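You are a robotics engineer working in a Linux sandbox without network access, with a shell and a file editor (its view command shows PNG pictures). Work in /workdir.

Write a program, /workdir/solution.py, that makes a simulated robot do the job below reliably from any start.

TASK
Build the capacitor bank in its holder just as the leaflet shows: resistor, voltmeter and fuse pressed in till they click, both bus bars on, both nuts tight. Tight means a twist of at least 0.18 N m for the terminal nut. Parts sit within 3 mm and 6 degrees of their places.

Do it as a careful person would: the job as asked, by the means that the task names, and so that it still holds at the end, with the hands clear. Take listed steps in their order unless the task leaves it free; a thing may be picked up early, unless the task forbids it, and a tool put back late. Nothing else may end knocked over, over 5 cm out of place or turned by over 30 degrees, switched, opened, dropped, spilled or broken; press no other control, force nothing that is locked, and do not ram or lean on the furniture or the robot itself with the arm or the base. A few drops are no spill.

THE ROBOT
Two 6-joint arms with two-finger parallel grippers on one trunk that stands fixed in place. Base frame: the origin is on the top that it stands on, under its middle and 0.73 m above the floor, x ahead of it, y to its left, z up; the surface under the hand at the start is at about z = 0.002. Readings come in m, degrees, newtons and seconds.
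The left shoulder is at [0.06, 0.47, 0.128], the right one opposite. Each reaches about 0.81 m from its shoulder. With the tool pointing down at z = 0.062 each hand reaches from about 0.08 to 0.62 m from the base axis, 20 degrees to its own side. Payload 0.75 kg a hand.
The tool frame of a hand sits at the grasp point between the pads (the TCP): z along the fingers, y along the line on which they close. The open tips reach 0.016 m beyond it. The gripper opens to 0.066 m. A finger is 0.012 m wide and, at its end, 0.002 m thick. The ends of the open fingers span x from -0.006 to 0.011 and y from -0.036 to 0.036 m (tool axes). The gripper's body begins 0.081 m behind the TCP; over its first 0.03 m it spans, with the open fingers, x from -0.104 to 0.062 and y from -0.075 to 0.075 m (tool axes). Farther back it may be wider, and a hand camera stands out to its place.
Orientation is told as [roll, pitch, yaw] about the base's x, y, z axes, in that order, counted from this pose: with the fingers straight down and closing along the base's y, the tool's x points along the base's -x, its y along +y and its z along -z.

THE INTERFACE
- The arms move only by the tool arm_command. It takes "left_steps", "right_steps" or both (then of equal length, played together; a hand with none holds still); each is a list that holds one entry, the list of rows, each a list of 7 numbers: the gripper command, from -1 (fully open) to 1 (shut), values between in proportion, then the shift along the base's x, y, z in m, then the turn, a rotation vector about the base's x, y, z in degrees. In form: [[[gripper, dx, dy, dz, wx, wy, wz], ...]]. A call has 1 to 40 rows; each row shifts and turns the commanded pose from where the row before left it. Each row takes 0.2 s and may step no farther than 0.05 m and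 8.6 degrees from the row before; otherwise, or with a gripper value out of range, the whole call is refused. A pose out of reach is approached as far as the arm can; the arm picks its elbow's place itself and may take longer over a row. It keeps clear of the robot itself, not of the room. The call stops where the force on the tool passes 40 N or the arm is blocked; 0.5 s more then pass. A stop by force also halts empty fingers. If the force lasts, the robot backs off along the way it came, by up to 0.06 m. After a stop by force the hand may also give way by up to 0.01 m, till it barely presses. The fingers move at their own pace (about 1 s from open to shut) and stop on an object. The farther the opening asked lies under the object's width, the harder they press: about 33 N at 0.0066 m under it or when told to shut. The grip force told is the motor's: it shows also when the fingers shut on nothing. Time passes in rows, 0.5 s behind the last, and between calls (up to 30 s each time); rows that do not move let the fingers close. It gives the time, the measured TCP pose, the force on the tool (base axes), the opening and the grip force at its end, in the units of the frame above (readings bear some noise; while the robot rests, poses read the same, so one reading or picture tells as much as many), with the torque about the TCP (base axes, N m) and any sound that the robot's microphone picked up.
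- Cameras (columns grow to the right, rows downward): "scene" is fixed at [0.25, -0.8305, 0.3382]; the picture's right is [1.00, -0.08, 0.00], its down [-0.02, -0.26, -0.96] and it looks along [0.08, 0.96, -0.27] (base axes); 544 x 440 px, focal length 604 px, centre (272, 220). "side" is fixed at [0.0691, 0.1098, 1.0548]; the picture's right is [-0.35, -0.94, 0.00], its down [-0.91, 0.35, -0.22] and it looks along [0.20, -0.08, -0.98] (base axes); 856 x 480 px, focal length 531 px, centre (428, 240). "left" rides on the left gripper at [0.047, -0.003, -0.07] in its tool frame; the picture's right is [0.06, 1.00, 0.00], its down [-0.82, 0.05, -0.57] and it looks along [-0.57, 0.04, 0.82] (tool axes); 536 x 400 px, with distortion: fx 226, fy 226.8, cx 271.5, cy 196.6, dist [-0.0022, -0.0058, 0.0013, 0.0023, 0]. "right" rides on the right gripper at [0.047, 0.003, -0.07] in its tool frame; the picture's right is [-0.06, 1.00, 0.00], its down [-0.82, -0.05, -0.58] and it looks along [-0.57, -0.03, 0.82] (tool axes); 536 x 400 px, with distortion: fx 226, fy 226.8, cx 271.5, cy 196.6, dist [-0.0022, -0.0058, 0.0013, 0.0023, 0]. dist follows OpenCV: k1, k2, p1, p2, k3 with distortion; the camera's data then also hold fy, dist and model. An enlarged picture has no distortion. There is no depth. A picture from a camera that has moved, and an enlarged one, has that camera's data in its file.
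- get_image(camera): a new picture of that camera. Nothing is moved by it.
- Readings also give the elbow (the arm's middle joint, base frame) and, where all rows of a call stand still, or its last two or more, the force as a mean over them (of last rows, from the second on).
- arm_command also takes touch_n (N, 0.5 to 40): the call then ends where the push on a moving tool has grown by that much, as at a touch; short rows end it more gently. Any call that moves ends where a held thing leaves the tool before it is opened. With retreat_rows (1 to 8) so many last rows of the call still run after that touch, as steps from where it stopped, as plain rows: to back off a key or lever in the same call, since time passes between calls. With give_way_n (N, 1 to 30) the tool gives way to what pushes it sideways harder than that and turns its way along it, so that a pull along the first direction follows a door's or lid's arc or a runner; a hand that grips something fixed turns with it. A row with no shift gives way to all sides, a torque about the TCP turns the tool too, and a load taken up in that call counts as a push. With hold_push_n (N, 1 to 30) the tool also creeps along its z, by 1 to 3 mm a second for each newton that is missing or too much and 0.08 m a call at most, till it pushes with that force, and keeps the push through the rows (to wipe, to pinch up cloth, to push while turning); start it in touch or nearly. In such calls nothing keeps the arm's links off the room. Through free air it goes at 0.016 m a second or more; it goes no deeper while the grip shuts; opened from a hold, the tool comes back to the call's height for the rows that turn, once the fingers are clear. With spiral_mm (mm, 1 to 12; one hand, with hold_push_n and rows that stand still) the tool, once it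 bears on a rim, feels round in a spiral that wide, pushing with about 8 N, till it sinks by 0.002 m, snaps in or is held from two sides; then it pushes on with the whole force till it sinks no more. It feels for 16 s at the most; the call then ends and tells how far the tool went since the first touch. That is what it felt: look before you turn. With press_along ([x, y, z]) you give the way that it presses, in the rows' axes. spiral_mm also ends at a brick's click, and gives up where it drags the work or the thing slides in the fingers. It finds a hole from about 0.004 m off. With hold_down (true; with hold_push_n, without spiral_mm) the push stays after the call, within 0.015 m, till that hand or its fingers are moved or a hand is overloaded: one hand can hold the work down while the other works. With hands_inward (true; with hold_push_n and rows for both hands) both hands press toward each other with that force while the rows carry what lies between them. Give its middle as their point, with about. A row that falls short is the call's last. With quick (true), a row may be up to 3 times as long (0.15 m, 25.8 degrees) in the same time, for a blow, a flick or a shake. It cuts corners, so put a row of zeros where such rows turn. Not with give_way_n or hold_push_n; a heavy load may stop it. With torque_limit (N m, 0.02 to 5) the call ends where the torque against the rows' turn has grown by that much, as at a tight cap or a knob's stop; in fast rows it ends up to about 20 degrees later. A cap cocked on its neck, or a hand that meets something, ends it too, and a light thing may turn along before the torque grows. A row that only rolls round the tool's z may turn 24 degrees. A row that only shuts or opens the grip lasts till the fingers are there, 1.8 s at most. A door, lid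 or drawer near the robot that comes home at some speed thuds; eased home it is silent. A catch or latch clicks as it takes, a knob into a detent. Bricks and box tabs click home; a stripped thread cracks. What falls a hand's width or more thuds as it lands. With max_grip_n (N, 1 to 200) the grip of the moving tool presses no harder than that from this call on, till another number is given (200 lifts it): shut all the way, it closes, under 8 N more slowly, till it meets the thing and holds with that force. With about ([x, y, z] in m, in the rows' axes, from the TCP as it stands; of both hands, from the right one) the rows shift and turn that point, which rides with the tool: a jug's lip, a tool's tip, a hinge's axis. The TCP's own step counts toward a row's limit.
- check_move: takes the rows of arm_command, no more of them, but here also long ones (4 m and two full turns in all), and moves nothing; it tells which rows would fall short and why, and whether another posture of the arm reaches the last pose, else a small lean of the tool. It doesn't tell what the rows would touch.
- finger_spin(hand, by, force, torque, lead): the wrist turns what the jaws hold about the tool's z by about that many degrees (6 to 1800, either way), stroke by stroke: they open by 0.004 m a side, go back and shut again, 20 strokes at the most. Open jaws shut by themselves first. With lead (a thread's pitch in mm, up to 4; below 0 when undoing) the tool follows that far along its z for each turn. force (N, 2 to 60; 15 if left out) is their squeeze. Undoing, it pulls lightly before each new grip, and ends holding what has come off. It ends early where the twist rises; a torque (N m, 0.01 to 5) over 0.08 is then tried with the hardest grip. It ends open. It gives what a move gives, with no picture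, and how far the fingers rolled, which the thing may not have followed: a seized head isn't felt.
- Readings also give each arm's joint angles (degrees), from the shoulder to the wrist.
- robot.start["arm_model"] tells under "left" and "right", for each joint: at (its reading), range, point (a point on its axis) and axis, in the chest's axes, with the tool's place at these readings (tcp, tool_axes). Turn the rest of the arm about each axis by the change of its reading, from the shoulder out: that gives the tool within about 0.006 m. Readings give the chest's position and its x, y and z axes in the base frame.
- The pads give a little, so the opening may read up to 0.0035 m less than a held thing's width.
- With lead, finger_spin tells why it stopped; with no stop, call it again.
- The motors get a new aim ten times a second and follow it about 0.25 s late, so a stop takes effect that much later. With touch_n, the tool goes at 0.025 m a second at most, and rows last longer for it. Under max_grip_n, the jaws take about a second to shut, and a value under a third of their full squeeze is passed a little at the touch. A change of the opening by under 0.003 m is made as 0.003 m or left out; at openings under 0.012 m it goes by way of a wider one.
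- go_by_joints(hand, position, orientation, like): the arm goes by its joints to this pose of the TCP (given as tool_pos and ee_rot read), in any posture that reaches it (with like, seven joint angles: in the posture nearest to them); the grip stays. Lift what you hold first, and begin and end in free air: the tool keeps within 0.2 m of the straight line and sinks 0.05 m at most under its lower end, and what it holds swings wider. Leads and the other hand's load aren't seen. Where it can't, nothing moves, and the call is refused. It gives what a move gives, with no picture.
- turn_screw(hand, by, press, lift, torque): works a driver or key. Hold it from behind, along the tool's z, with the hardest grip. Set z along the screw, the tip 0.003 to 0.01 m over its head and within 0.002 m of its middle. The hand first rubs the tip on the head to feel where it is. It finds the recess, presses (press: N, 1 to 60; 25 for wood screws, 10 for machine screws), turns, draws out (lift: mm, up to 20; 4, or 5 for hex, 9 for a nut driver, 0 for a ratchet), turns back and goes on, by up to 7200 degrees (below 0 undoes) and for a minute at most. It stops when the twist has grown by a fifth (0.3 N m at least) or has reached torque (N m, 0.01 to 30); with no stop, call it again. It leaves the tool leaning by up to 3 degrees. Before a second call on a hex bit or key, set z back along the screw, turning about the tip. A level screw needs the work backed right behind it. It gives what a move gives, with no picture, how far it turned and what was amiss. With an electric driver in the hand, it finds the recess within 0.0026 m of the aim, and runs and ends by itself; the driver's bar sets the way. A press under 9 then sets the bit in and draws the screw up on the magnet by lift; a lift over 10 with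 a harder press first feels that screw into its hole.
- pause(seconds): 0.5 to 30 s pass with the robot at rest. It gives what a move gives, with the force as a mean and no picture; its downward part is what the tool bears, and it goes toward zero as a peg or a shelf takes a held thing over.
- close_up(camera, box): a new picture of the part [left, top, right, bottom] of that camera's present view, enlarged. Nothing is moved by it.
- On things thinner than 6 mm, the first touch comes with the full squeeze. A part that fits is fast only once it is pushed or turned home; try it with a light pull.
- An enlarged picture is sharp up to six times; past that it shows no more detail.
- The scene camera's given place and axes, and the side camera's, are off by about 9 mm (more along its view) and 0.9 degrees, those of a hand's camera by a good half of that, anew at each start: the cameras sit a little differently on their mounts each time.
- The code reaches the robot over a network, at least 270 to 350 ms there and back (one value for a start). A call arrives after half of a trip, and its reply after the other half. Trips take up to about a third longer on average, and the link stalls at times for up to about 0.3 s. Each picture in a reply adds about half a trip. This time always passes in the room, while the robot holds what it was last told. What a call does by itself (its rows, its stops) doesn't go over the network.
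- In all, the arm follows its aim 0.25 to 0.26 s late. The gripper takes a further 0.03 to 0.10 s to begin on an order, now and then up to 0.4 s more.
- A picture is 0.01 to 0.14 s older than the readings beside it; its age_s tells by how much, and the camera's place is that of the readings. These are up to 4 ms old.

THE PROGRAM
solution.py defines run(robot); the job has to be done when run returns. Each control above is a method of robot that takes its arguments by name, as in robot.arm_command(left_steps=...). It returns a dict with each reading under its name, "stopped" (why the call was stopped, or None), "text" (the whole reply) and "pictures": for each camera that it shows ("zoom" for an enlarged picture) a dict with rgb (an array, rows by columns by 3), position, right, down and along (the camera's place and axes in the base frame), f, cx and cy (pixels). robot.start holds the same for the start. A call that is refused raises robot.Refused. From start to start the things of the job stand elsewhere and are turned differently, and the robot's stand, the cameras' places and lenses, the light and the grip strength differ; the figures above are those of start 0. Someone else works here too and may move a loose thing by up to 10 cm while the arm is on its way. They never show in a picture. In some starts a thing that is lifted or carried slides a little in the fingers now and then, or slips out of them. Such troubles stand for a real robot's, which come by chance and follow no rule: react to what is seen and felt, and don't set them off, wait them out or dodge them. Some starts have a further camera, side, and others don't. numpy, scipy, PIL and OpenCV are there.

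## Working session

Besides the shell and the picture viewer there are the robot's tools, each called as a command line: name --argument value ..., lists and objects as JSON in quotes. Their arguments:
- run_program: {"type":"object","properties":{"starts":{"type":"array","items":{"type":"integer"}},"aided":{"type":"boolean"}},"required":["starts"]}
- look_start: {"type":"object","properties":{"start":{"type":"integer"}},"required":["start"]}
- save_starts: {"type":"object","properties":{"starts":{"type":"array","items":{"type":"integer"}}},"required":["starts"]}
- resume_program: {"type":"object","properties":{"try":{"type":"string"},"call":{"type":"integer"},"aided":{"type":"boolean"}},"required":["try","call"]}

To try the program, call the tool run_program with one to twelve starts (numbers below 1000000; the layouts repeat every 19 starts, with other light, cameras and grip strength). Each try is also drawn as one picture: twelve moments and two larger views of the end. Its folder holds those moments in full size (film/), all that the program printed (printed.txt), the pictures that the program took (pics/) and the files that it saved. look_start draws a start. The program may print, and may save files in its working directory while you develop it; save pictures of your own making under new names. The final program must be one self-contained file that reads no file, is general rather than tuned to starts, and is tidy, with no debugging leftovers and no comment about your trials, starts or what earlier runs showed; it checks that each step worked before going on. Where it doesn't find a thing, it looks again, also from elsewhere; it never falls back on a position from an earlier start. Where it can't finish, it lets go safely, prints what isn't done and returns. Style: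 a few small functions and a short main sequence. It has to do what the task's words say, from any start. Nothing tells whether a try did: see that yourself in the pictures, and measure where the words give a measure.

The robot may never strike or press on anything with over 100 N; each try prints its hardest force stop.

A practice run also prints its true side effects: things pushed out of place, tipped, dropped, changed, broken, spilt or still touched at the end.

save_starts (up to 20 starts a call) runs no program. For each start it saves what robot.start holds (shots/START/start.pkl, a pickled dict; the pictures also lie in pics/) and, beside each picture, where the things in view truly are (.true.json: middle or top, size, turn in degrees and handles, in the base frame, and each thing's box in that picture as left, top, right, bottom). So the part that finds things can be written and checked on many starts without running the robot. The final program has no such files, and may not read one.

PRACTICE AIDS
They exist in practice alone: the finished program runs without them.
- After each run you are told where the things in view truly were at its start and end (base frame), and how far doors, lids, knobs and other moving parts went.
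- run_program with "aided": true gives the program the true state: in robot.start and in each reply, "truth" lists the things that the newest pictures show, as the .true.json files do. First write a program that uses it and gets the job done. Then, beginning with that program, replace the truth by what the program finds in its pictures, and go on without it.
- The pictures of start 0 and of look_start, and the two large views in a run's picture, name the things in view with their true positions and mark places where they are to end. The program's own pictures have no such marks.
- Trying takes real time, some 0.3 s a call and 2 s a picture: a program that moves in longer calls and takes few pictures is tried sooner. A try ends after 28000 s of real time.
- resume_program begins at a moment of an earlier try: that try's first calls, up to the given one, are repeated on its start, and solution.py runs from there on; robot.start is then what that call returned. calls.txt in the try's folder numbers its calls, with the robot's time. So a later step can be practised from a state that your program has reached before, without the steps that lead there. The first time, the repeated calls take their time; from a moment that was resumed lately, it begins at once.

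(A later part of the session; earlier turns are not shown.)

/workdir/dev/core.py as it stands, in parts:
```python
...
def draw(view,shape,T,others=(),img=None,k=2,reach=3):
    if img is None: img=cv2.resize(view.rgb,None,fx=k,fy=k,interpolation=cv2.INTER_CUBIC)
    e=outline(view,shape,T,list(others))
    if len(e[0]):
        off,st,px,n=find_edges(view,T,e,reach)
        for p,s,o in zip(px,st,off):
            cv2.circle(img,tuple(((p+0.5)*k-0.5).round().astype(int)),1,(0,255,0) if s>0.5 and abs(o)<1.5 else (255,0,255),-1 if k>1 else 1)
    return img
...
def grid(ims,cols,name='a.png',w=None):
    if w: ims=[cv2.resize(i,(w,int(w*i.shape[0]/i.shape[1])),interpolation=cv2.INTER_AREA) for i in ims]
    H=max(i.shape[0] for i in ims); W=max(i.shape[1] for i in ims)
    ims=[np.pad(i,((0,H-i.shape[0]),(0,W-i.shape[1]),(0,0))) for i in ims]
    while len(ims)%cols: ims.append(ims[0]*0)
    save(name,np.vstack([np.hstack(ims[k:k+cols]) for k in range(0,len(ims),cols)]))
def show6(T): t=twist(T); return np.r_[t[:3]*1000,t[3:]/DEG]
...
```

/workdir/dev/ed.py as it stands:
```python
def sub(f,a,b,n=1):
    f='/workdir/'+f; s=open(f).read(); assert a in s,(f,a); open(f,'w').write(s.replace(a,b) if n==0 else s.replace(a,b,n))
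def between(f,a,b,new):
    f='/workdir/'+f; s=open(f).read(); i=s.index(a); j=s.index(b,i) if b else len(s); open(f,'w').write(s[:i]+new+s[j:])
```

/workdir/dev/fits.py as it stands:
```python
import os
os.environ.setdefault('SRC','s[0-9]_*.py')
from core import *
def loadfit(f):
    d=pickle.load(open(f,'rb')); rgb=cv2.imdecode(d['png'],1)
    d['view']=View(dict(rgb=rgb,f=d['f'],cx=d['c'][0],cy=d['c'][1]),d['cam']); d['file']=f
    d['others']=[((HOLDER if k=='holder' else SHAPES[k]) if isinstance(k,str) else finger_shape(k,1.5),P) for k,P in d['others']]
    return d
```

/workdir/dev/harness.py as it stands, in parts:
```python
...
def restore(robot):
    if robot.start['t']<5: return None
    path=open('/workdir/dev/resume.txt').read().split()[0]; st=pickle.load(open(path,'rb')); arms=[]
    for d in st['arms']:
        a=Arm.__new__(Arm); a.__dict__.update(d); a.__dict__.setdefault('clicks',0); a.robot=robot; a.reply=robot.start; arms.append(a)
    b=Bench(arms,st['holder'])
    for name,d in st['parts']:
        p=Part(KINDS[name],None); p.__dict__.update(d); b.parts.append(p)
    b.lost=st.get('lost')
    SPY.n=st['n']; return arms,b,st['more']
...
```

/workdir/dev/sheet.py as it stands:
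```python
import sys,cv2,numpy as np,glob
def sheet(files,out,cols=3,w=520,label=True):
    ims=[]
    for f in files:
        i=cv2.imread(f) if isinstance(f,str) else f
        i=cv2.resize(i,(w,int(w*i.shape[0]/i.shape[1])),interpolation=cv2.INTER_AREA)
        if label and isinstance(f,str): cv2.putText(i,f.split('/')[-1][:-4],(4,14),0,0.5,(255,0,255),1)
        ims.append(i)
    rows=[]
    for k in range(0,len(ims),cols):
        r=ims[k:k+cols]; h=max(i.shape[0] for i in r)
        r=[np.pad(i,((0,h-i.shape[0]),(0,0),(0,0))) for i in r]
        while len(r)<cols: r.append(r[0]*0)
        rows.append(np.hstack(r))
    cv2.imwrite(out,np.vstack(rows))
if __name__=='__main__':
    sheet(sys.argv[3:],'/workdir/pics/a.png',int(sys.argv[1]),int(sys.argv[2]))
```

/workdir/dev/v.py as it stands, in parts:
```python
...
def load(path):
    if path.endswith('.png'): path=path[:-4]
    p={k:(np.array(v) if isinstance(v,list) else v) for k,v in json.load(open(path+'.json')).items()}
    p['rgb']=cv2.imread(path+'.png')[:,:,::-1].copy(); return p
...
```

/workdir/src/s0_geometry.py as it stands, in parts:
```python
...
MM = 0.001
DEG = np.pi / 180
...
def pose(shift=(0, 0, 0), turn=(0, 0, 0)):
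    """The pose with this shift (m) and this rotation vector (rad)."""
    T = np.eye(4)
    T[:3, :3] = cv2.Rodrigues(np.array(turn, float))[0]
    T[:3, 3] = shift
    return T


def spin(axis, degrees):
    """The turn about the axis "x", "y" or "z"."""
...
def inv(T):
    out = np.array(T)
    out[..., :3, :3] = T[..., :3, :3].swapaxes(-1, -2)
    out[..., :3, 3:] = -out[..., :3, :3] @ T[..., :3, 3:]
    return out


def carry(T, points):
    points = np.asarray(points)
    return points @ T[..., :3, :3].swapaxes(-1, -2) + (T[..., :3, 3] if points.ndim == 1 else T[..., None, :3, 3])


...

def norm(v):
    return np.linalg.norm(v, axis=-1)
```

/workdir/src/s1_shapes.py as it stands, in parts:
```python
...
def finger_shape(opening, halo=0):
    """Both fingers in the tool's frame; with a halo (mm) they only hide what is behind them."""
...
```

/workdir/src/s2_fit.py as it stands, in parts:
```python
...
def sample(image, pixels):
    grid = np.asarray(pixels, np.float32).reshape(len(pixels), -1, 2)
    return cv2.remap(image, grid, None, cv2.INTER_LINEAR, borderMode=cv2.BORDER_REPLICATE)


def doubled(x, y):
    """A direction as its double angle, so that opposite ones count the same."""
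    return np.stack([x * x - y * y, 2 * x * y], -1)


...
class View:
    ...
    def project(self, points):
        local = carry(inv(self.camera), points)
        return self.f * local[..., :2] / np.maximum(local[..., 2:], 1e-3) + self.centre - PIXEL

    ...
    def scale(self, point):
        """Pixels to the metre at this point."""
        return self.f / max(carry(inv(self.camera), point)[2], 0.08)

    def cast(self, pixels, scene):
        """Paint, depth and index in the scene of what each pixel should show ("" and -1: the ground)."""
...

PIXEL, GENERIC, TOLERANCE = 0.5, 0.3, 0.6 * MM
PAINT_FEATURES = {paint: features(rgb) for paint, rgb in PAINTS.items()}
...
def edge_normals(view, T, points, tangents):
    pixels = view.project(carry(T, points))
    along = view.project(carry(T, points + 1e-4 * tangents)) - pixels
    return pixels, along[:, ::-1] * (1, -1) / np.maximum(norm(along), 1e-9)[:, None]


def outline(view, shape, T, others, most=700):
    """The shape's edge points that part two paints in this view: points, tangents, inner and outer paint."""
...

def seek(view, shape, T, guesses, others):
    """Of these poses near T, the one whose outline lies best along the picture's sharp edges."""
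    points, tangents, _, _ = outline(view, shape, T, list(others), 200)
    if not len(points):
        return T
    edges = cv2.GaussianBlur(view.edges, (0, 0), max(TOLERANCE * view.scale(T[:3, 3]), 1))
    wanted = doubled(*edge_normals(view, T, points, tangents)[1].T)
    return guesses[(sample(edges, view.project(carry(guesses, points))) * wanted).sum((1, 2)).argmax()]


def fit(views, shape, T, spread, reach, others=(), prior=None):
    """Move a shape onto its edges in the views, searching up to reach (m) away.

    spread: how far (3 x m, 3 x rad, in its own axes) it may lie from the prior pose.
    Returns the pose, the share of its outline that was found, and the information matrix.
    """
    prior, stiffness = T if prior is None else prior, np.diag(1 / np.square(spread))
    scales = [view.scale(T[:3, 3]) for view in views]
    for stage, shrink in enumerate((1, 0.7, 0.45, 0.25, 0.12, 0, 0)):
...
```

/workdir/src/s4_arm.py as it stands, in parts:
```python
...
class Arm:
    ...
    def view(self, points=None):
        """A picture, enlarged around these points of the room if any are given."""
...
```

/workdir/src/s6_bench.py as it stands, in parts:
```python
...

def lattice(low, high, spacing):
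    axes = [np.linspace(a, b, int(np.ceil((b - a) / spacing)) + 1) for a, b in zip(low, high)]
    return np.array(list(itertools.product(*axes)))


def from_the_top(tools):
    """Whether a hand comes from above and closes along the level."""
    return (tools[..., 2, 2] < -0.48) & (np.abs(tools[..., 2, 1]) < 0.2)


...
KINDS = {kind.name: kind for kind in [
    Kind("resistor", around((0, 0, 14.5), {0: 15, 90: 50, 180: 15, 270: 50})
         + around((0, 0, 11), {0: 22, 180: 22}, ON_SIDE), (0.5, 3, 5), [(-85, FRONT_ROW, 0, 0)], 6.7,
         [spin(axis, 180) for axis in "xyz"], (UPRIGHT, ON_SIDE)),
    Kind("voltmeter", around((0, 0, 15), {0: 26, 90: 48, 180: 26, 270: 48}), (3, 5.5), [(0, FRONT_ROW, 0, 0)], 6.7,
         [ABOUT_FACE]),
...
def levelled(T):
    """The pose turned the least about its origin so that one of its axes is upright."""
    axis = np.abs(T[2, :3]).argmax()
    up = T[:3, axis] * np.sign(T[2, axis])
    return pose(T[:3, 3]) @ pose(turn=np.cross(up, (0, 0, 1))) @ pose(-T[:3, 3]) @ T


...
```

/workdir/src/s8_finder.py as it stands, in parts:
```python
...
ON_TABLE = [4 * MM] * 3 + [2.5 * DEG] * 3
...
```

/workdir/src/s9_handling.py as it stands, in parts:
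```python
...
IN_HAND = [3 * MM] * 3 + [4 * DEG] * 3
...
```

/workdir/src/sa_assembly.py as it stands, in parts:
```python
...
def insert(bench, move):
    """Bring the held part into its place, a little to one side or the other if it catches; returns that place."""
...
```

```bash
cd /workdir && cat > /tmp/e1.py <<'E'
import sys; sys.path.insert(0,'/workdir/dev')
from ed import *
between('src/s2_fit.py','def seek(','def fit(views','''def seek(view, shape, T, plane, reach, degrees, others):
    """T slid and turned within this plane (its x and y) to where its outline lies best along sharp edges."""
    points, tangents, _, _ = outline(view, shape, T, others, 100)
    if not len(points):
        return T
    step = max(1.2 * MM, reach / 8)
    lever = norm(carry(inv(plane) @ T, points)[:, :2]).max()
    turns = spin("z", np.linspace(-degrees, degrees, min(2 * int(degrees * DEG * lever / step) + 3, 61)))
    shifts = np.array([pose(shift) for shift in lattice((-reach, -reach, 0), (reach, reach, 0), step)])
    guesses = (plane @ shifts[:, None] @ turns @ inv(plane) @ T).reshape(-1, 4, 4)
    edges = cv2.GaussianBlur(view.edges, (0, 0), max(0.55 * step * view.scale(T[:3, 3]), 1))
    wanted = doubled(*edge_normals(view, T, points, tangents)[1].T)
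    return guesses[(sample(edges, view.project(carry(guesses, points))) * wanted).sum((1, 2)).argmax()]


def locate(view, shape, T, plane, reach, degrees, spread, others):
    """The better of the fits from T itself and from the best place around it: its pose and found share."""
    near = fit([view], shape, T, spread, 0.004, others)[:2]
    if near[1] > 0.9:
        return near
    far = fit([view], shape, seek(view, shape, T, plane, reach, degrees, others), spread, 0.003, others)[:2]
    return far if far[1] > near[1] + 0.03 else near


''')
sub('src/s2_fit.py','PIXEL, GENERIC, TOLERANCE = 0.5, 0.3, 0.6 * MM','PIXEL, GENERIC = 0.5, 0.3')
between('src/s6_bench.py','def lattice(','def from_the_top','')
sub('src/s0_geometry.py','''def norm(v):
    return np.linalg.norm(v, axis=-1)
''','''def norm(v):
    return np.linalg.norm(v, axis=-1)


def lattice(low, high, spacing):
    axes = [np.linspace(a, b, int(np.ceil((b - a) / spacing)) + 1) for a, b in zip(low, high)]
    return np.array(list(itertools.product(*axes)))
''')
E
python3 /tmp/e1.py; cat > dev/b2.py <<'E'
# hard pictures
from fits import *
import time
ims=[]
for f in ['106/fits/240_fuse','101/fits/227_fuse','106/fits/252_fuse','101/fits/233_fuse','106/fits/270_fuse','101/fits/617_black','102/fits/393_black','107/fits/457_black','108/fits/490_red_b','108/fits/502_red_b','105/fits/505_red_b','103/fits/106_resis']:
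    d=loadfit('/workdir/runs/024_start'+f+'.pkl'); v=d['view']; k=KINDS[d['name']]; T=d['T']; t0=time.time()
    if d['who']=='check_hold':
        tool=d['others'][0][1]; T=tool@pose((0,0,-.007))@inv(tool)@T; T=tool@spin('y',12)@inv(tool)@T
        R,s=locate(v,k.shape,T,tool@pose((0,0,.008))@spin('x',90),.009,20,IN_HAND,d['others'])
    else: R,s=locate(v,k.shape,levelled(T),pose(carry(T,k.middle)),.01,3 if k.is_long else 20,ON_TABLE,d['others'])
    print(f,d['who'],round(s,2),show6(inv(T)@R),round(time.time()-t0,2))
    ims.append(draw(v,k.shape,R,d['others'],k=1))
grid(ims,4,w=400)
E
OMP_NUM_THREADS=1 python3 dev/b2.py
```

```text
106/fits/240_fuse look_at 0.8 [-3.42  1.09  0.28  0.61  0.26 -3.27] 0.12
101/fits/227_fuse look_at 0.74 [-5.16  1.52 -1.71 -0.41 -0.46 -2.65] 0.1
106/fits/252_fuse examine 0.63 [-14.33   0.6   -1.38  -0.83  14.79   0.21] 0.1
101/fits/233_fuse examine 0.8 [-1.24 -0.26  0.08  0.02 13.11 -0.12] 0.12
106/fits/270_fuse examine 0.78 [ 0.27 -0.47 -2.22 -0.01  0.07  0.05] 0.08
101/fits/617_black look_at 0.96 [ 0.21  0.7  -1.04  1.53  0.48 -0.46] 0.06
102/fits/393_black check_hold 0.72 [ 0.02  0.16  0.13 -0.   -0.18  0.17] 0.07
107/fits/457_black check_hold 0.6 [-0.03  0.1  -0.38  0.14  0.44  0.06] 0.18
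108/fits/490_red_b look_at 0.62 [ 7.75  1.31  1.73  3.27  1.66 -0.08] 0.13
108/fits/502_red_b check_hold 0.94 [ 5.74 -0.55 -2.76  1.31 -2.35  0.39] 0.12
105/fits/505_red_b look_at 0.73 [ 1.38  1.02  2.04  2.06 -2.09 -0.12] 0.15
103/fits/106_resis look_at 0.27 [ 12.08   0.02   4.42  -0.66 -10.02  -0.13] 0.19
```

View /workdir/pics/a.png

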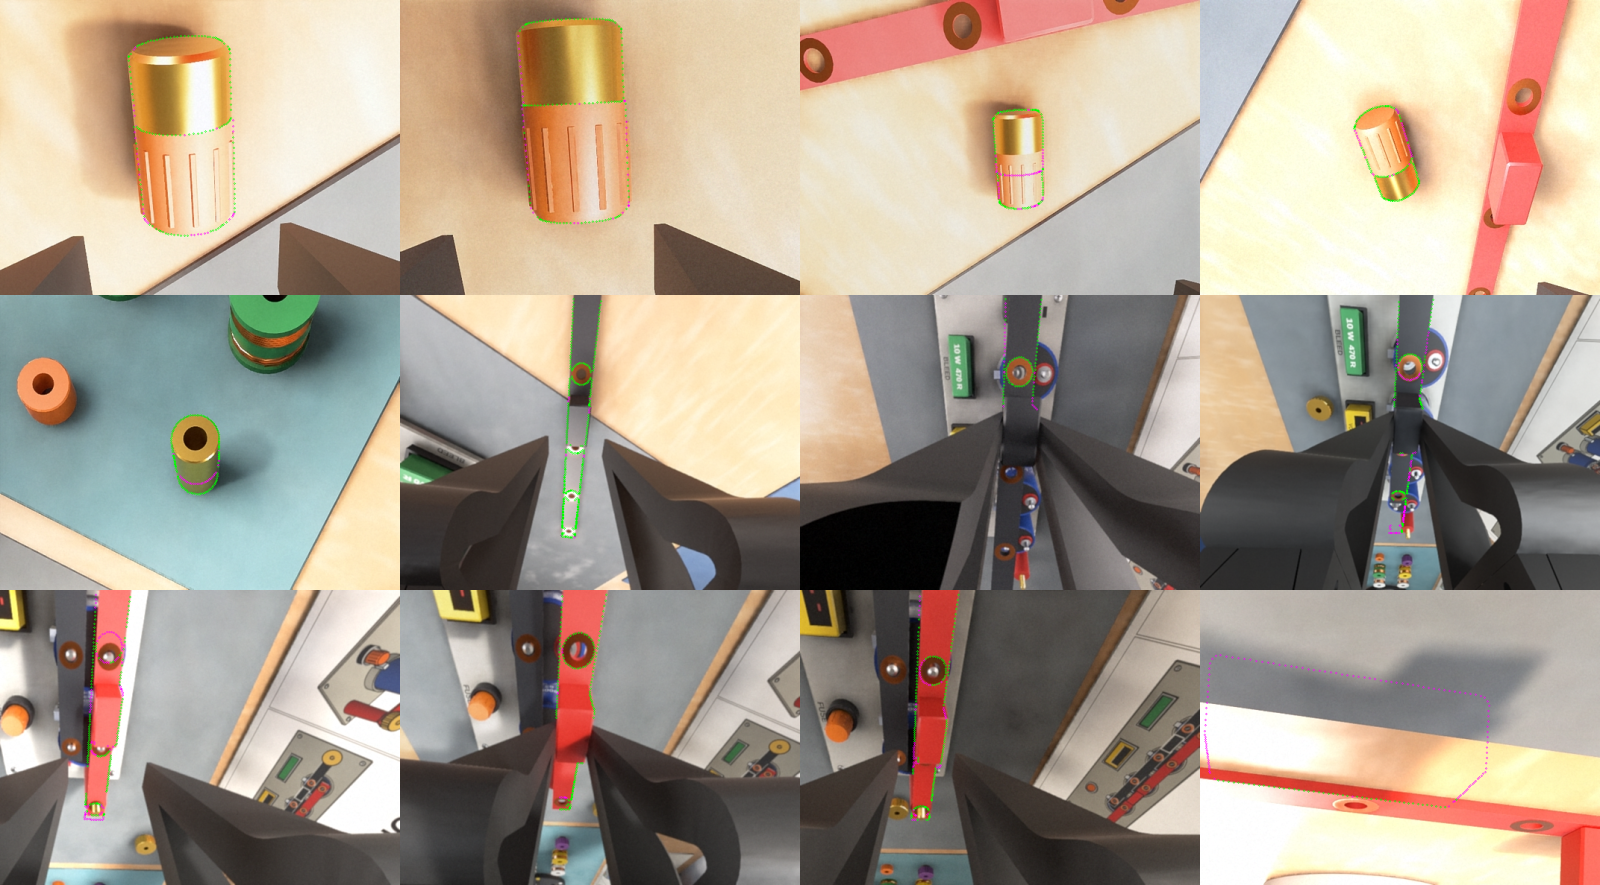

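```bash
cd /workdir && awk '/MOVE black/{f++} f>=1' runs/024_start102/log.txt | cut -c1-200 | head -75; python3 dev/sheet.py 4 400 $(ls runs/024_start102/fits/*black.jpg | tail -n +2 | head -8)
```

```text
[376  713.5] MOVE black bar cost 2.6 left lean -10>-10 width 12 from [231.4 333.4  13.5] to [354.   84.9  73.3] place 0
[378  719.8]   fit look_at black bar share 0.95 moved [ 1.1  0.3 -0.6 -2.6 -0.3  0.1] at [232.7 333.1  -0.6]
[380  722.0]   fit look_at black bar share 0.93 moved [ 0.2 -0.1  0.6 -0.5  0.4 -0. ] at [232.7 332.9   0. ]
[383  727.0]     trim miss [0.7 0.  1.3] max 0.8 rot [0.4 0.4 0.4] z 11.6 lag [ 1.8 -1.8  2.1] F [ 4.5 -3.1  0.2] short 0.7
[384  728.4]     trim miss [ 1.3 -0.5  0.9] max 1.4 rot [-0.1 -0.1 -0.1] z 9.1 lag [ 0.7 -1.3  1.7] F [ 3.2 -1.6  2.6] short 0.4
[385  729.7]     trim miss [0.1 0.2 0.2] max 0.3 rot [-0.   0.  -0.1] z 8.4 lag [ 0.8 -1.6  1.6] F [ 4.2 -2.4  0.9] short 0.1
[386  731.1]     opening 0 -> 13.2 force 32.2 tool moved [ 0.1 -0.1  0.1  0.1  0.   0. ]
[387  732.9]       TRUTH black bus bar [237. 335.  40.] 131.0 2
[388  732.9]   fit check_hold black bar share 0.84 moved [ 0.1  0.6 -0.5  1.2 -2.   0.2] at [232.9 334.1  23. ]
[388  732.9] held [ 0.3 -0.1  1.6 -1.3 -2.  -0.5] 0.0132
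[390  737.7]   fit check_hold black bar share 0.63 moved [ 3.   1.3  0.2  0.1 -0.1  1.6] at [355.   81.3 106.3]
[390  737.7]   fit check_hold black bar share 0.42 moved [-1.4 -0.2 -0.   0.3 -1.1 -0.4] at [353.5  91.7 102.5]
[390  737.7]   fit check_hold black bar share 0.70 moved [-1.8 -0.1  1.4 -1.6  1.4 -0.7] at [353.7  81.4 112.2]
[390  737.7]   fit check_hold black bar share 0.44 moved [ 1.6  0.  -0.4  0.2 -0.9 -0.6] at [353.6  84.2  98.9]
[390  737.7]   fit check_hold black bar share 0.35 moved [-0.6  0.1  0.7 -2.2  0.5 -0.2] at [353.7  92.2  96.2]
[390  737.7]   fit check_hold black bar share 0.62 moved [ 0.3 -0.2  2.5 -0.5  4.6 -0.9] at [353.5  81.  106.8]
[390  737.7] held [-2.5  0.5  0.8 -1.  -2.1 -2.1] 0.0132
[393  741.3]   fit check_hold black bar share 0.64 moved [ 0.   0.2  0.2 -0.3 -0.3  0.2] at [355.1  84.3 100.3]
[393  741.3]   fit check_hold black bar share 0.31 moved [-0.9 -1.1 -0.9 -0.4 -1.9 -1.6] at [353.9  91.5  95.1]
[393  741.3]   fit check_hold black bar share 0.41 moved [ 0.1 -1.1  0.9 -0.3  1.7 -2. ] at [353.8  79.4 106.6]
[393  741.3]   fit check_hold black bar share 0.61 moved [ 1.2  0.6  2.5 -0.3  3.5  0.5] at [355.5  84.7  95.8]
[393  741.3]   fit check_hold black bar share 0.29 moved [0.1 0.8 0.5 0.  0.6 1.6] at [355.7  91.8  89.4]
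[393  741.3]   fit check_hold black bar share 0.21 moved [ 0.6  0.3 -0.3 -0.  -0.5  0.8] at [355.1  80.3  98.7]
[393  741.3] held [-2.4  0.8  0.7 -0.7 -2.4 -2.2] 0.0132
[394  741.3]   fit line_up holder share 0.71 moved [-0.2  0.2 -0.2 -0.1 -0.1 -0. ] at [363.8  58.    9.8]
[395  743.9]     trim miss [-0.4 -0.5  1. ] max 0.8 rot [ 0.7  0.7 -0.1] z 95.9 lag [ 1.  -1.5 11.3] F [ 2.9 -3.1  1. ] short 0.5
[396  745.1]     trim miss [0.5 0.2 0.4] max 0.5 rot [ 0.9  0.6 -0. ] z 92.0 lag [ 0.5 -2.  11.4] F [ 6.9 -9.1  3.9] short -0.1
[397  746.3]     trim miss [-0.2 -0.2  0.8] max 0.6 rot [0.7 0.6 0.2] z 89.2 lag [ 0.8 -1.9 11.2] F [ 5.1 -5.9  1.5] short 0.2
[398  747.6]     trim miss [-0.1 -0.3  1.7] max 0.6 rot [0.6 0.5 0.2] z 87.4 lag [ 1.  -1.9 10. ] F [ 3.7 -6.   2.8] short 1.2
[399  748.8]     trim miss [-0.2 -0.1  0.7] max 0.7 rot [0.6 0.5 0.2] z 86.4 lag [ 1.2 -1.9  9.4] F [ 3.6 -4.4  3.8] short 0.5
[400  750.2]     trim miss [-0.4 -0.1  0.1] max 0.6 rot [ 0.5  0.2 -0.1] z 81.7 lag [ 1.6 -2.  10. ] F [ 4.4 -7.8  4.4] short -0.6
[401  751.6]     trim miss [-0.3 -0.7  0.7] max 1.0 rot [ 0.2  0.2 -0.2] z 78.0 lag [ 1.8 -1.5 10. ] F [ 4.5 -7.1  3.6] short -0.0
[402  753.1]     trim miss [-0.6 -0.6  2.7] max 1.4 rot [ 0.2 -0.1 -0.3] z 75.9 lag [ 2.4 -1.1  8. ] F [ 4.9 -9.4  6.5] short 2.0
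[403  754.5]     trim miss [-0.2 -0.8  5.1] max 0.8 rot [-0.2 -0.6 -0. ] z 75.5 lag [ 2.5 -0.5  3.7] F [ 4.  -7.3 11.1] short 4.3
[404  755.9]     trim miss [ 0.1 -0.9  5.1] max 1.0 rot [-0.6 -1.   0.2] z 74.7 lag [ 2.4  0.4 -0.6] F [ 2.8 -7.1 13.3] short 4.3
[405  756.9]   pushed False [0.9 3.3]
[406  758.4]     opening 22 -> 22.2 force 0.3 tool moved [ 0.1  0.2 -0.1 -0.1 -0.  -0. ]
[408  760.4]   fit look_at black bar share 0.59 moved [-1.9 -2.2  3.3 -0.8 -0.7 -1. ] at [352.1  86.3  79.6]
[408  760.4] TROUBLE Trouble('the black bar does not sit in its place') hand [353.3 100.1 147.9] opening 0.0222 truth (array([355.,  88.,  91.]), [(89.0, 24)])
[408  760.4] CHECKPOINT black bar call 408
[408  760.4] MOVE black bar cost 0.3 left lean 1>0 width 12 from [352.1  86.6  93.1] to [354.   84.9  73.3] place 0
[410  763.0]   fit look_at black bar share 0.57 moved [ 0.1  0.1 -0.2  0.4 -0.3 -0.1] at [352.2  86.2  79.4]
[412  765.0]   fit look_at black bar share 0.56 moved [ 0.2  0.2 -0.  -0.2  0.  -0. ] at [352.4  86.   79.4]
[415  770.1]     trim miss [-1.4 -0.4  0.3] max 1.4 rot [ 0.1  0.2 -0.3] z 88.9 lag [ 3.  -1.9 12.7] F [ 5.1 -4.9  2.4] short -0.3
[416  771.3]     trim miss [1.  0.6 0. ] max 1.2 rot [ 0.3 -0.4  0.2] z 87.4 lag [ 1.9 -2.5 13. ] F [ 5.8 -6.   2. ] short -0.2
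[417  772.8]     opening 0 -> 13.2 force 32.7 tool moved [ 0.1  0.4  0.2 -0.2 -0.  -0.1]
[418  775.0]    * arm_command stopped in row 5 (left hand): the held thing left the tool; the commanded pose is now the measured one stopped in row 5 (left hand): the held thing left the tool; the com
[418  775.0] TROUBLE Lost('the black bar slipped out of the fingers') hand [352.5 112.4 122.9] opening 0.0 truth (array([362.,  88.,  87.]), [(90.0, 0)])
[419  776.6]     opening 22 -> 21.9 force 0.0 tool moved [-0.   0.7 -0.1 -0.2 -0.  -0.1]
[420  778.6] CHECKPOINT find call 420
[422  781.7] GLIMPSES 
[424  787.4] GLIMPSES 
[426  792.5] GLIMPSES 
[428  796.5] GLIMPSES 
[430  800.6] GLIMPSES 
[433  809.7] GLIMPSES 
[435  813.9] GLIMPSES 
[437  818.2] GLIMPSES 
[440  825.9] GLIMPSES 
[442  830.6] GLIMPSES 
[444  834.8] GLIMPSES 
[446  840.1] GLIMPSES 
[449  846.5] GLIMPSES 
[451  852.1] GLIMPSES 
[453  856.3] GLIMPSES 
[455  861.2] GLIMPSES 
[458  870.6] GLIMPSES 
[460  874.9] GLIMPSES 
[462  879.4] GLIMPSES 
[464  885.4] GLIMPSES 
[466  889.6] GLIMPSES 
[468  894.0] GLIMPSES 
[471  904.5] GLIMPSES 
[473  908.9] GLIMPSES 
[475  913.3] GLIMPSES 
```

View /workdir/pics/a.png

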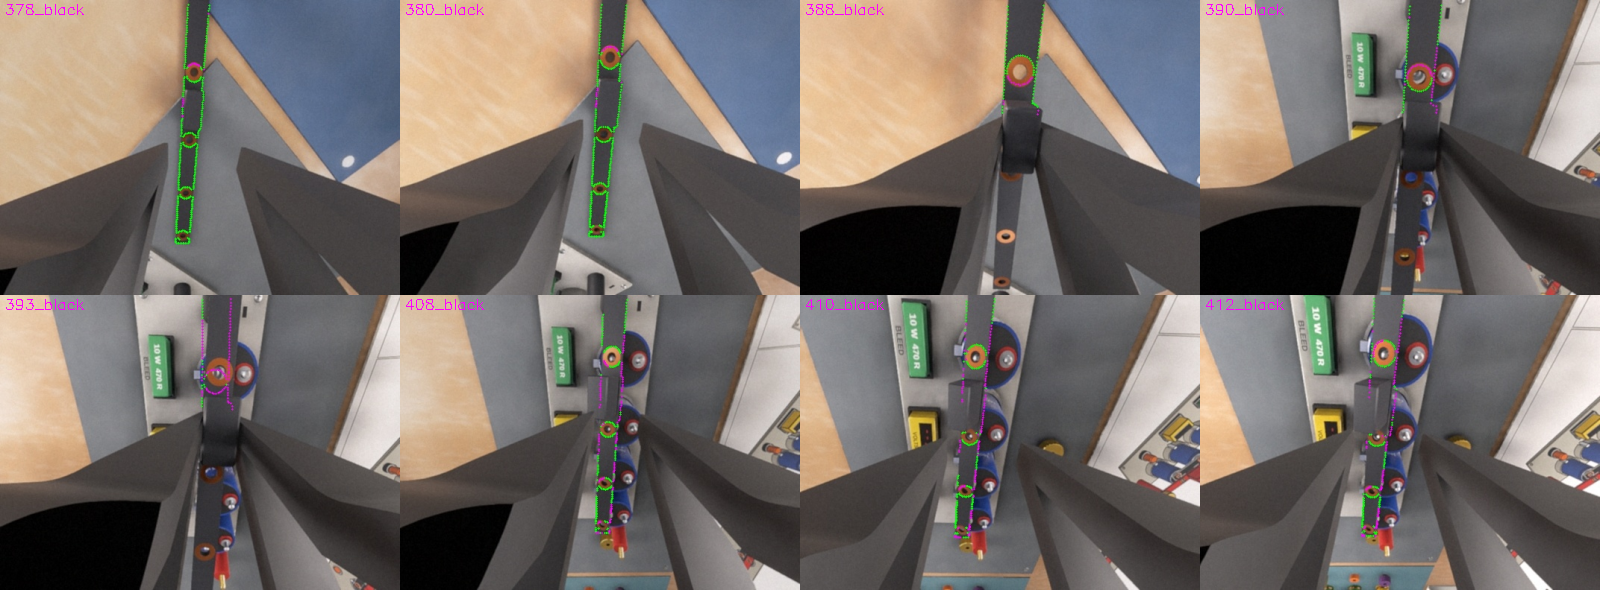

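```bash
cd /workdir && cat > dev/b3.py <<'E'
from fits import *
ims=[]
fs=[]
for s in range(100,109):
    for f in sorted(glob.glob(f'/workdir/runs/024_start{s}/fits/*_b*.pkl')):
        d=pickle.load(open(f,'rb'))
        if d['who']=='check_hold': fs.append(f); break
fs+=['/workdir/runs/024_start102/fits/388_black.pkl']
for f in fs:
    d=loadfit(f); v=d['view']; k=KINDS[d['name']]; tool=d['others'][0][1]
    print(f[14:],(inv(tool)@v.camera)[:3,3]*1000,pickle.load(open(f,'rb'))['others'][0][0])
    px=np.argwhere(np.ones(v.rgb.shape[:2]))[:,::-1].astype(float)
    img=v.rgb.copy()
    sh=finger_shape(13.2,1.5)
    m=(v.cast(px,[(sh,tool)])[0]!='').reshape(v.rgb.shape[:2]).astype(np.uint8)
    cv2.drawContours(img,cv2.findContours(m,cv2.RETR_LIST,cv2.CHAIN_APPROX_NONE)[0],-1,(255,255,0),1)
    ims.append(draw(v,k.shape,d['out'],[(sh,tool)],img=img,k=1))
grid(ims,4,w=400)
E
OMP_NUM_THREADS=1 python3 dev/b3.py
```

```text
024_start100/fits/458_black.pkl [ 48.85  -6.02 -69.61] 13.0
024_start101/fits/580_black.pkl [ 49.79  -4.99 -71.7 ] 13.1
024_start102/fits/388_black.pkl [ 39.74  -9.42 -53.83] 13.2
024_start104/fits/670_black.pkl [ 39.79   0.84 -67.66] 13.1
024_start105/fits/426_black.pkl [ 45.17  -4.46 -64.69] 13.1
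024_start107/fits/428_black.pkl [ 47.31  -5.95 -69.2 ] 13.3
024_start108/fits/396_black.pkl [ 43.47  -7.13 -68.3 ] 13.2
024_start102/fits/388_black.pkl [ 39.74  -9.42 -53.83] 13.2
```

View /workdir/pics/a.png

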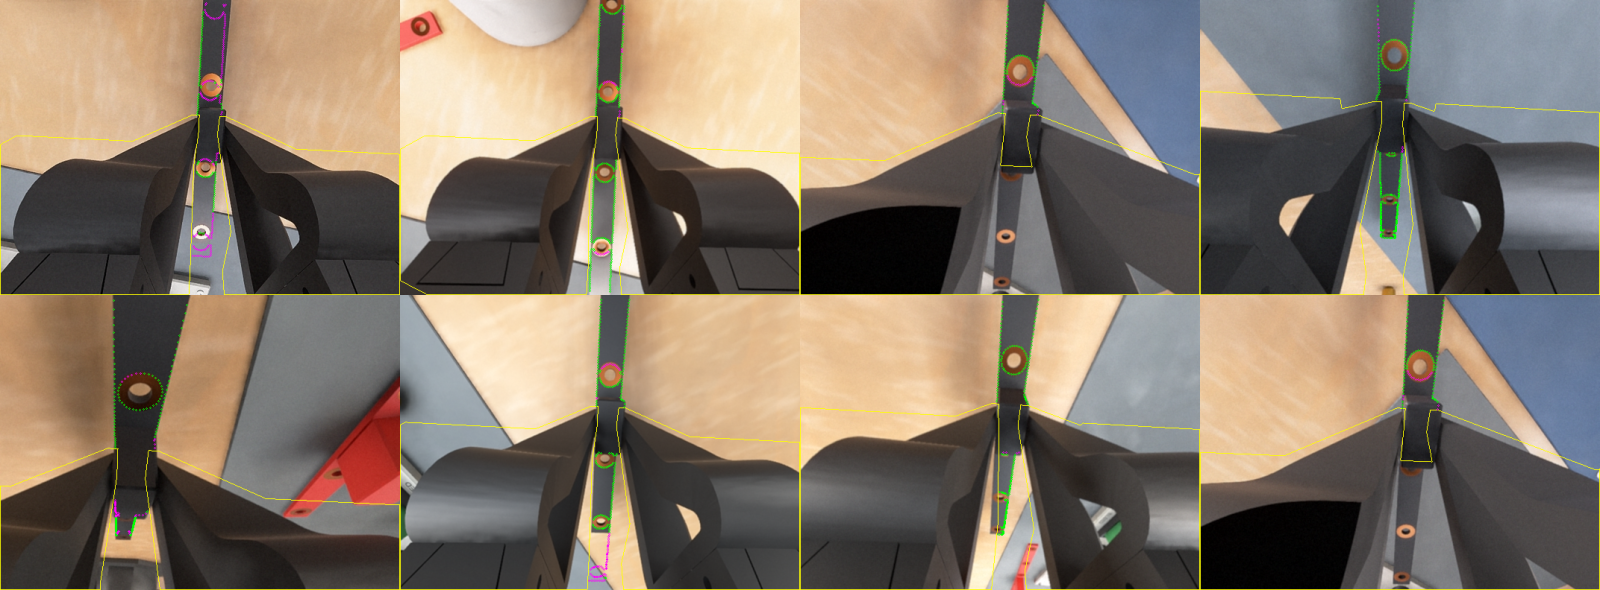

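```bash
cd /workdir; wc -l src/*.py; ls runs | tail -15; ls dev; cat dev/build.py
```

```text
   73 src/s0_geometry.py
  119 src/s1_shapes.py
  203 src/s2_fit.py
   43 src/s3_kinematics.py
  154 src/s4_arm.py
  126 src/s5_calibration.py
  164 src/s6_bench.py
   68 src/s7_planner.py
  181 src/s8_finder.py
  146 src/s9_handling.py
  145 src/sa_assembly.py
 1422 total
020_start0
021_start0
021_start13
022_start0
023_start0
024_start100
024_start101
024_start102
024_start103
024_start104
024_start105
024_start106
024_start107
024_start108
024_start109
HH.pkl
P.pkl
PP.pkl
__pycache__
b0.py
b1.py
b2.py
b3.py
build.py
calib.py
coarse.py
core.py
data.py
dims.py
dims2.py
ed.py
f1.py
f2.py
fing.py
fits.py
fr.py
harness.py
hcal.pkl
hcal.py
hcal2.py
hold.py
kin.pkl
kin0.py
kin1.pkl
kin1.py
kin2.py
kinlib.py
l2.py
lay.py
m1.py
m2.py
obs.pkl
p1.py
p10.py
p11.py
p12.py
p13.py
p14.py
p15.py
p16.py
p2.py
p3.py
p4.py
p5.py
p6.py
p7.py
p8.py
p9.py
parts.pkl
parts.py
pl.py
pobs.pkl
q1.py
q2.py
resume.txt
sheet.py
sv.py
t_a.py
t_b.py
t_c.py
t_ctl.py
t_full.py
t_hand.py
t_n.py
t_n2.py
t_n3.py
t_noise.py
t_survey.py
truthpose.py
v.py
x.py
import glob,sys
s=''.join(open(f).read() for f in sorted(glob.glob('/workdir/src/s*_*.py')))
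for f in sys.argv[1:]: s+='\n\n'+open('/workdir/dev/'+f).read()
open('/workdir/solution.py','w').write(s); compile(s,'s','exec'); print(len(s.splitlines()),'lines')
```

```bash
cd /workdir; cat src/s0_geometry.py src/s1_shapes.py
```

```text
import collections
import itertools

import cv2
import numpy as np
from scipy.optimize import least_squares
from scipy.spatial import ConvexHull
from scipy.spatial.transform import Rotation

MM = 0.001
DEG = np.pi / 180


# ---------------------------------------------------------------- poses (4 x 4 matrices, or stacks of them)

def pose(shift=(0, 0, 0), turn=(0, 0, 0)):
    """The pose with this shift (m) and this rotation vector (rad)."""
    T = np.eye(4)
    T[:3, :3] = cv2.Rodrigues(np.array(turn, float))[0]
    T[:3, 3] = shift
    return T


def spin(axis, degrees):
    """The turn about the axis "x", "y" or "z"."""
    angle = np.asarray(degrees) * DEG
    i, j = {"x": (1, 2), "y": (2, 0), "z": (0, 1)}[axis]
    T = np.tile(np.eye(4), angle.shape + (1, 1))
    T[..., i, i] = T[..., j, j] = np.cos(angle)
    T[..., j, i], T[..., i, j] = np.sin(angle), -np.sin(angle)
    return T


def flat(x, y, z, yaw):
    return pose((x, y, z)) @ spin("z", yaw)


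def raised(T, height):
    return pose((0, 0, height)) @ T


def inv(T):
    out = np.array(T)
    out[..., :3, :3] = T[..., :3, :3].swapaxes(-1, -2)
    out[..., :3, 3:] = -out[..., :3, :3] @ T[..., :3, 3:]
    return out


def carry(T, points):
    points = np.asarray(points)
    return points @ T[..., :3, :3].swapaxes(-1, -2) + (T[..., :3, 3] if points.ndim == 1 else T[..., None, :3, 3])


def twist(T):
    """Shift and rotation vector of a pose, as six numbers."""
    return np.concatenate([T[..., :3, 3], Rotation.from_matrix(T[..., :3, :3]).as_rotvec()], -1)


def heading(direction):
    return np.arctan2(direction[..., 1], direction[..., 0]) / DEG


def wrapped(degrees):
    return (degrees + 180) % 360 - 180


def norm(v):
    return np.linalg.norm(v, axis=-1)


def lattice(low, high, spacing):
    axes = [np.linspace(a, b, int(np.ceil((b - a) / spacing)) + 1) for a, b in zip(low, high)]
    return np.array(list(itertools.product(*axes)))


# ---------------------------------------------------------------- shapes: painted convex solids

PAINTS = {
    "plate": (200, 200, 198), "rim": (235, 235, 233), "wall": (140, 140, 138), "black": (50, 50, 54),
    "red": (200, 55, 52), "brass": (205, 165, 60), "blue": (35, 60, 165), "green": (60, 160, 90),
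    "yellow": (205, 180, 45), "orange": (205, 100, 45), "copper": (200, 125, 65), "white": (220, 220, 222),
    "lid": (65, 65, 68), "key": (165, 170, 180), "glass": (85, 80, 75), "hole": (50, 35, 20),
    "finger": (45, 43, 42), "any": (175, 185, 180),
}
SHEENS = {"brass": (255, 255, 250), "copper": (120, 50, 25), "blue": (130, 160, 210)}


def box(x, y, z, bevel=0):
    """Corners of a box with these ranges and bevelled edges."""
    corners = np.array(list(itertools.product(x, y, z)), float)
    inward = np.sign(corners.mean(0) - corners) * bevel
    return np.vstack([corners + inward * (1 - keep) for keep in np.eye(3)])


def lathe(profile, at=(0, 0), angles=np.arange(0, 360, 10)):
    """Corners of an upright round solid with this profile of (radius, height)."""
    return np.array([(at[0] + r * np.cos(a), at[1] + r * np.sin(a), z) for r, z in profile for a in angles * DEG])


def disc(radius, z, at=(0, 0)):
    return lathe([(radius, z - 0.05), (radius, z)], at)


class Shape:
    """Solids, given as (paint, corners in mm), with points along their edges. "any" only hides things."""

    def __init__(self, solids, spacing=1.5):
        self.solids, edges = [], []
        for paint, corners in solids:
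            corners = np.unique(corners.round(6), axis=0) * MM
            hull = ConvexHull(corners)
            normals = hull.equations[:, :3]
            self.solids.append((paint, corners[hull.vertices], np.unique(hull.equations.round(7), axis=0)))
            for i, k in itertools.product(range(len(normals)), range(3)):
                j = hull.neighbors[i, k]
                if paint != "any" and i < j and normals[i] @ normals[j] < 0.9999:
                    a, b = corners[np.delete(hull.simplices[i], k)]
                    count = int(norm(b - a) / (spacing * MM) + 0.7)
                    for t in (np.arange(count) + 0.5) / max(count, 1):
                        edges.append(np.r_[a + t * (b - a), (b - a) / norm(b - a), normals[i], normals[j],
                                           len(self.solids) - 1])
        self.edges = np.array(edges).reshape(-1, 13)
        self.corners = np.vstack([corners for _, corners, _ in self.solids])
        self.blocks = [((c.max(0) + c.min(0)) / 2, np.ptp(c, axis=0) / 2, len(c) > 30) for _, c, _ in self.solids
                       if np.ptp(c[:, 2]) > 1.5 * MM]


def socket(x, length, width):
    """The four walls of a socket in the holder's front row."""
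    ranges = [((x - length, x + length), sorted((FRONT_ROW + s * width, FRONT_ROW + s * (width - 3.2))))
              for s in (-1, 1)]
    ranges += [(sorted((x + s * length, x + s * (length - 3.2))), (FRONT_ROW - width, FRONT_ROW + width))
               for s in (-1, 1)]
    return [("black", box(xs, ys, (0, 6.7))) for xs, ys in ranges]


def holder_shape():
    solids = [("plate", box((-155, 155), (-82, 38.1), (-5, 0), 1))] + socket(-85, 28.6, 11.1) + socket(0, 27.6, 16.6)
    solids += [("black", lathe([(12.8, 0), (12.8, 11.8)], (85, FRONT_ROW))), ("any", disc(11, 11.9, (85, FRONT_ROW)))]
    for x in RINGS:
        solids += [("wall", lathe([(24.7, 0), (24.7, 14)], (x, 0))), ("rim", disc(24.7, 14.05, (x, 0))),
                   ("wall", disc(21.6, 14.1, (x, 0))), ("any", box((x - 6, x + 6), (-25, -20), (0, 14.2)))]
    for paint, at in POSTS.items():
        solids += [(paint, lathe([(10.5, 0), (8.8, 63.3)], at)),
                   ("brass", lathe([(3.2, 63.3), (3.2, 73.5), (2.2, 75)], at))]
    return Shape(solids, 2)


def can_shape():
    solids = [("blue", lathe([(18.65, 0), (20, 1.5), (20, 60)])), ("lid", disc(18, 60.15)),
              ("key", box((-3.7, 3.7), (-26, -19), (0, 14.6))), ("any", box((-7.5, 7.5), (-20.3, -18), (14.6, 58)))]
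    for paint, at in (("white", (0, -10)), ("red", (0, 10))):
        solids += [(paint, lathe([(7.05, 60), (7.05, 61.25)], at)), ("any", lathe([(5, 60), (5, 63), (2.6, 70.5)], at))]
    return Shape(solids)


def bar_shape(paint):
    solids = [(paint, box((-119, 119), (-7.5, 7.5), (0, 3))), (paint, box((-41, -13), (-6, 6), (3, 27), 1))]
    for x in range(-108, 109, 54):
        solids += [("copper", disc(6.5, 3.1, (x, 0))), ("any", disc(4, 3.2, (x, 0)))]
    return Shape(solids)


def finger_shape(opening, halo=0):
    """Both fingers in the tool's frame; with a halo (mm) they only hide what is behind them."""
    solids = []
    for side in (-1, 1):
        tip = box((-1.6 - halo, 8.2 + halo), (-halo / 2, 1.9 + halo), (16.7 + halo,) * 2)
        root = box((-19.3 - halo, 18.6 + halo), (4.8 - halo, 23.7 + halo), (-34.3, -34.3))
        for paint, corners in (("any" if halo else "finger", np.vstack([tip, root])),
                               ("any", np.vstack([root, box((-32, 32), (0, 32), (-62, -45))]))):
            solids.append((paint, (corners + (0, opening / 2, 0)) * (1, side, 1)))
    return Shape(solids)


FRONT_ROW, RINGS, POSTS = -58, (-81, -27, 27, 81), {"black": (-135, -10), "red": (135, 10)}
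PLATE_TOP = 0.01
LETTERING = ((-18.5, -11.5), (-9, -3), (1.2, 12.2), (14.6, 18.3))
HOLDER = holder_shape()
SHAPES = {
    "resistor": Shape([("green", box((-25, 25), (-7.6, 7.6), (0, 22), 1.15))]
                      + [("any", box(word, (-2.2, 2.2), (22, 22.05))) for word in LETTERING], 1),
    "voltmeter": Shape([("yellow", box((-24, 24), (-13.05, 13.05), (0, 24.15), 1.2)),
                        ("glass", box((-18.5, 18.5), (-2.7, 9.65), (24, 24.6)))], 1),
    "fuse": Shape([("orange", lathe([(9, 12.5), (9, 30.5), (7.5, 32)])),
                   ("brass", lathe([(7.5, 0), (8.7, 1.2), (8.7, 12.5)]))], 1),
    "can": can_shape(),
    "black bar": bar_shape("black"),
    "red bar": bar_shape("red"),
    "nut": Shape([("brass", lathe([(12.9, 5), (13.85, 6.2), (13.85, 16.6), (12.9, 18)])), ("hole", disc(3.2, 18.05)),
                  ("brass", lathe([(8.1, 0), (8.7, 0.6), (8.7, 5)])), ("hole", disc(3.2, 0))], 1),
}
```

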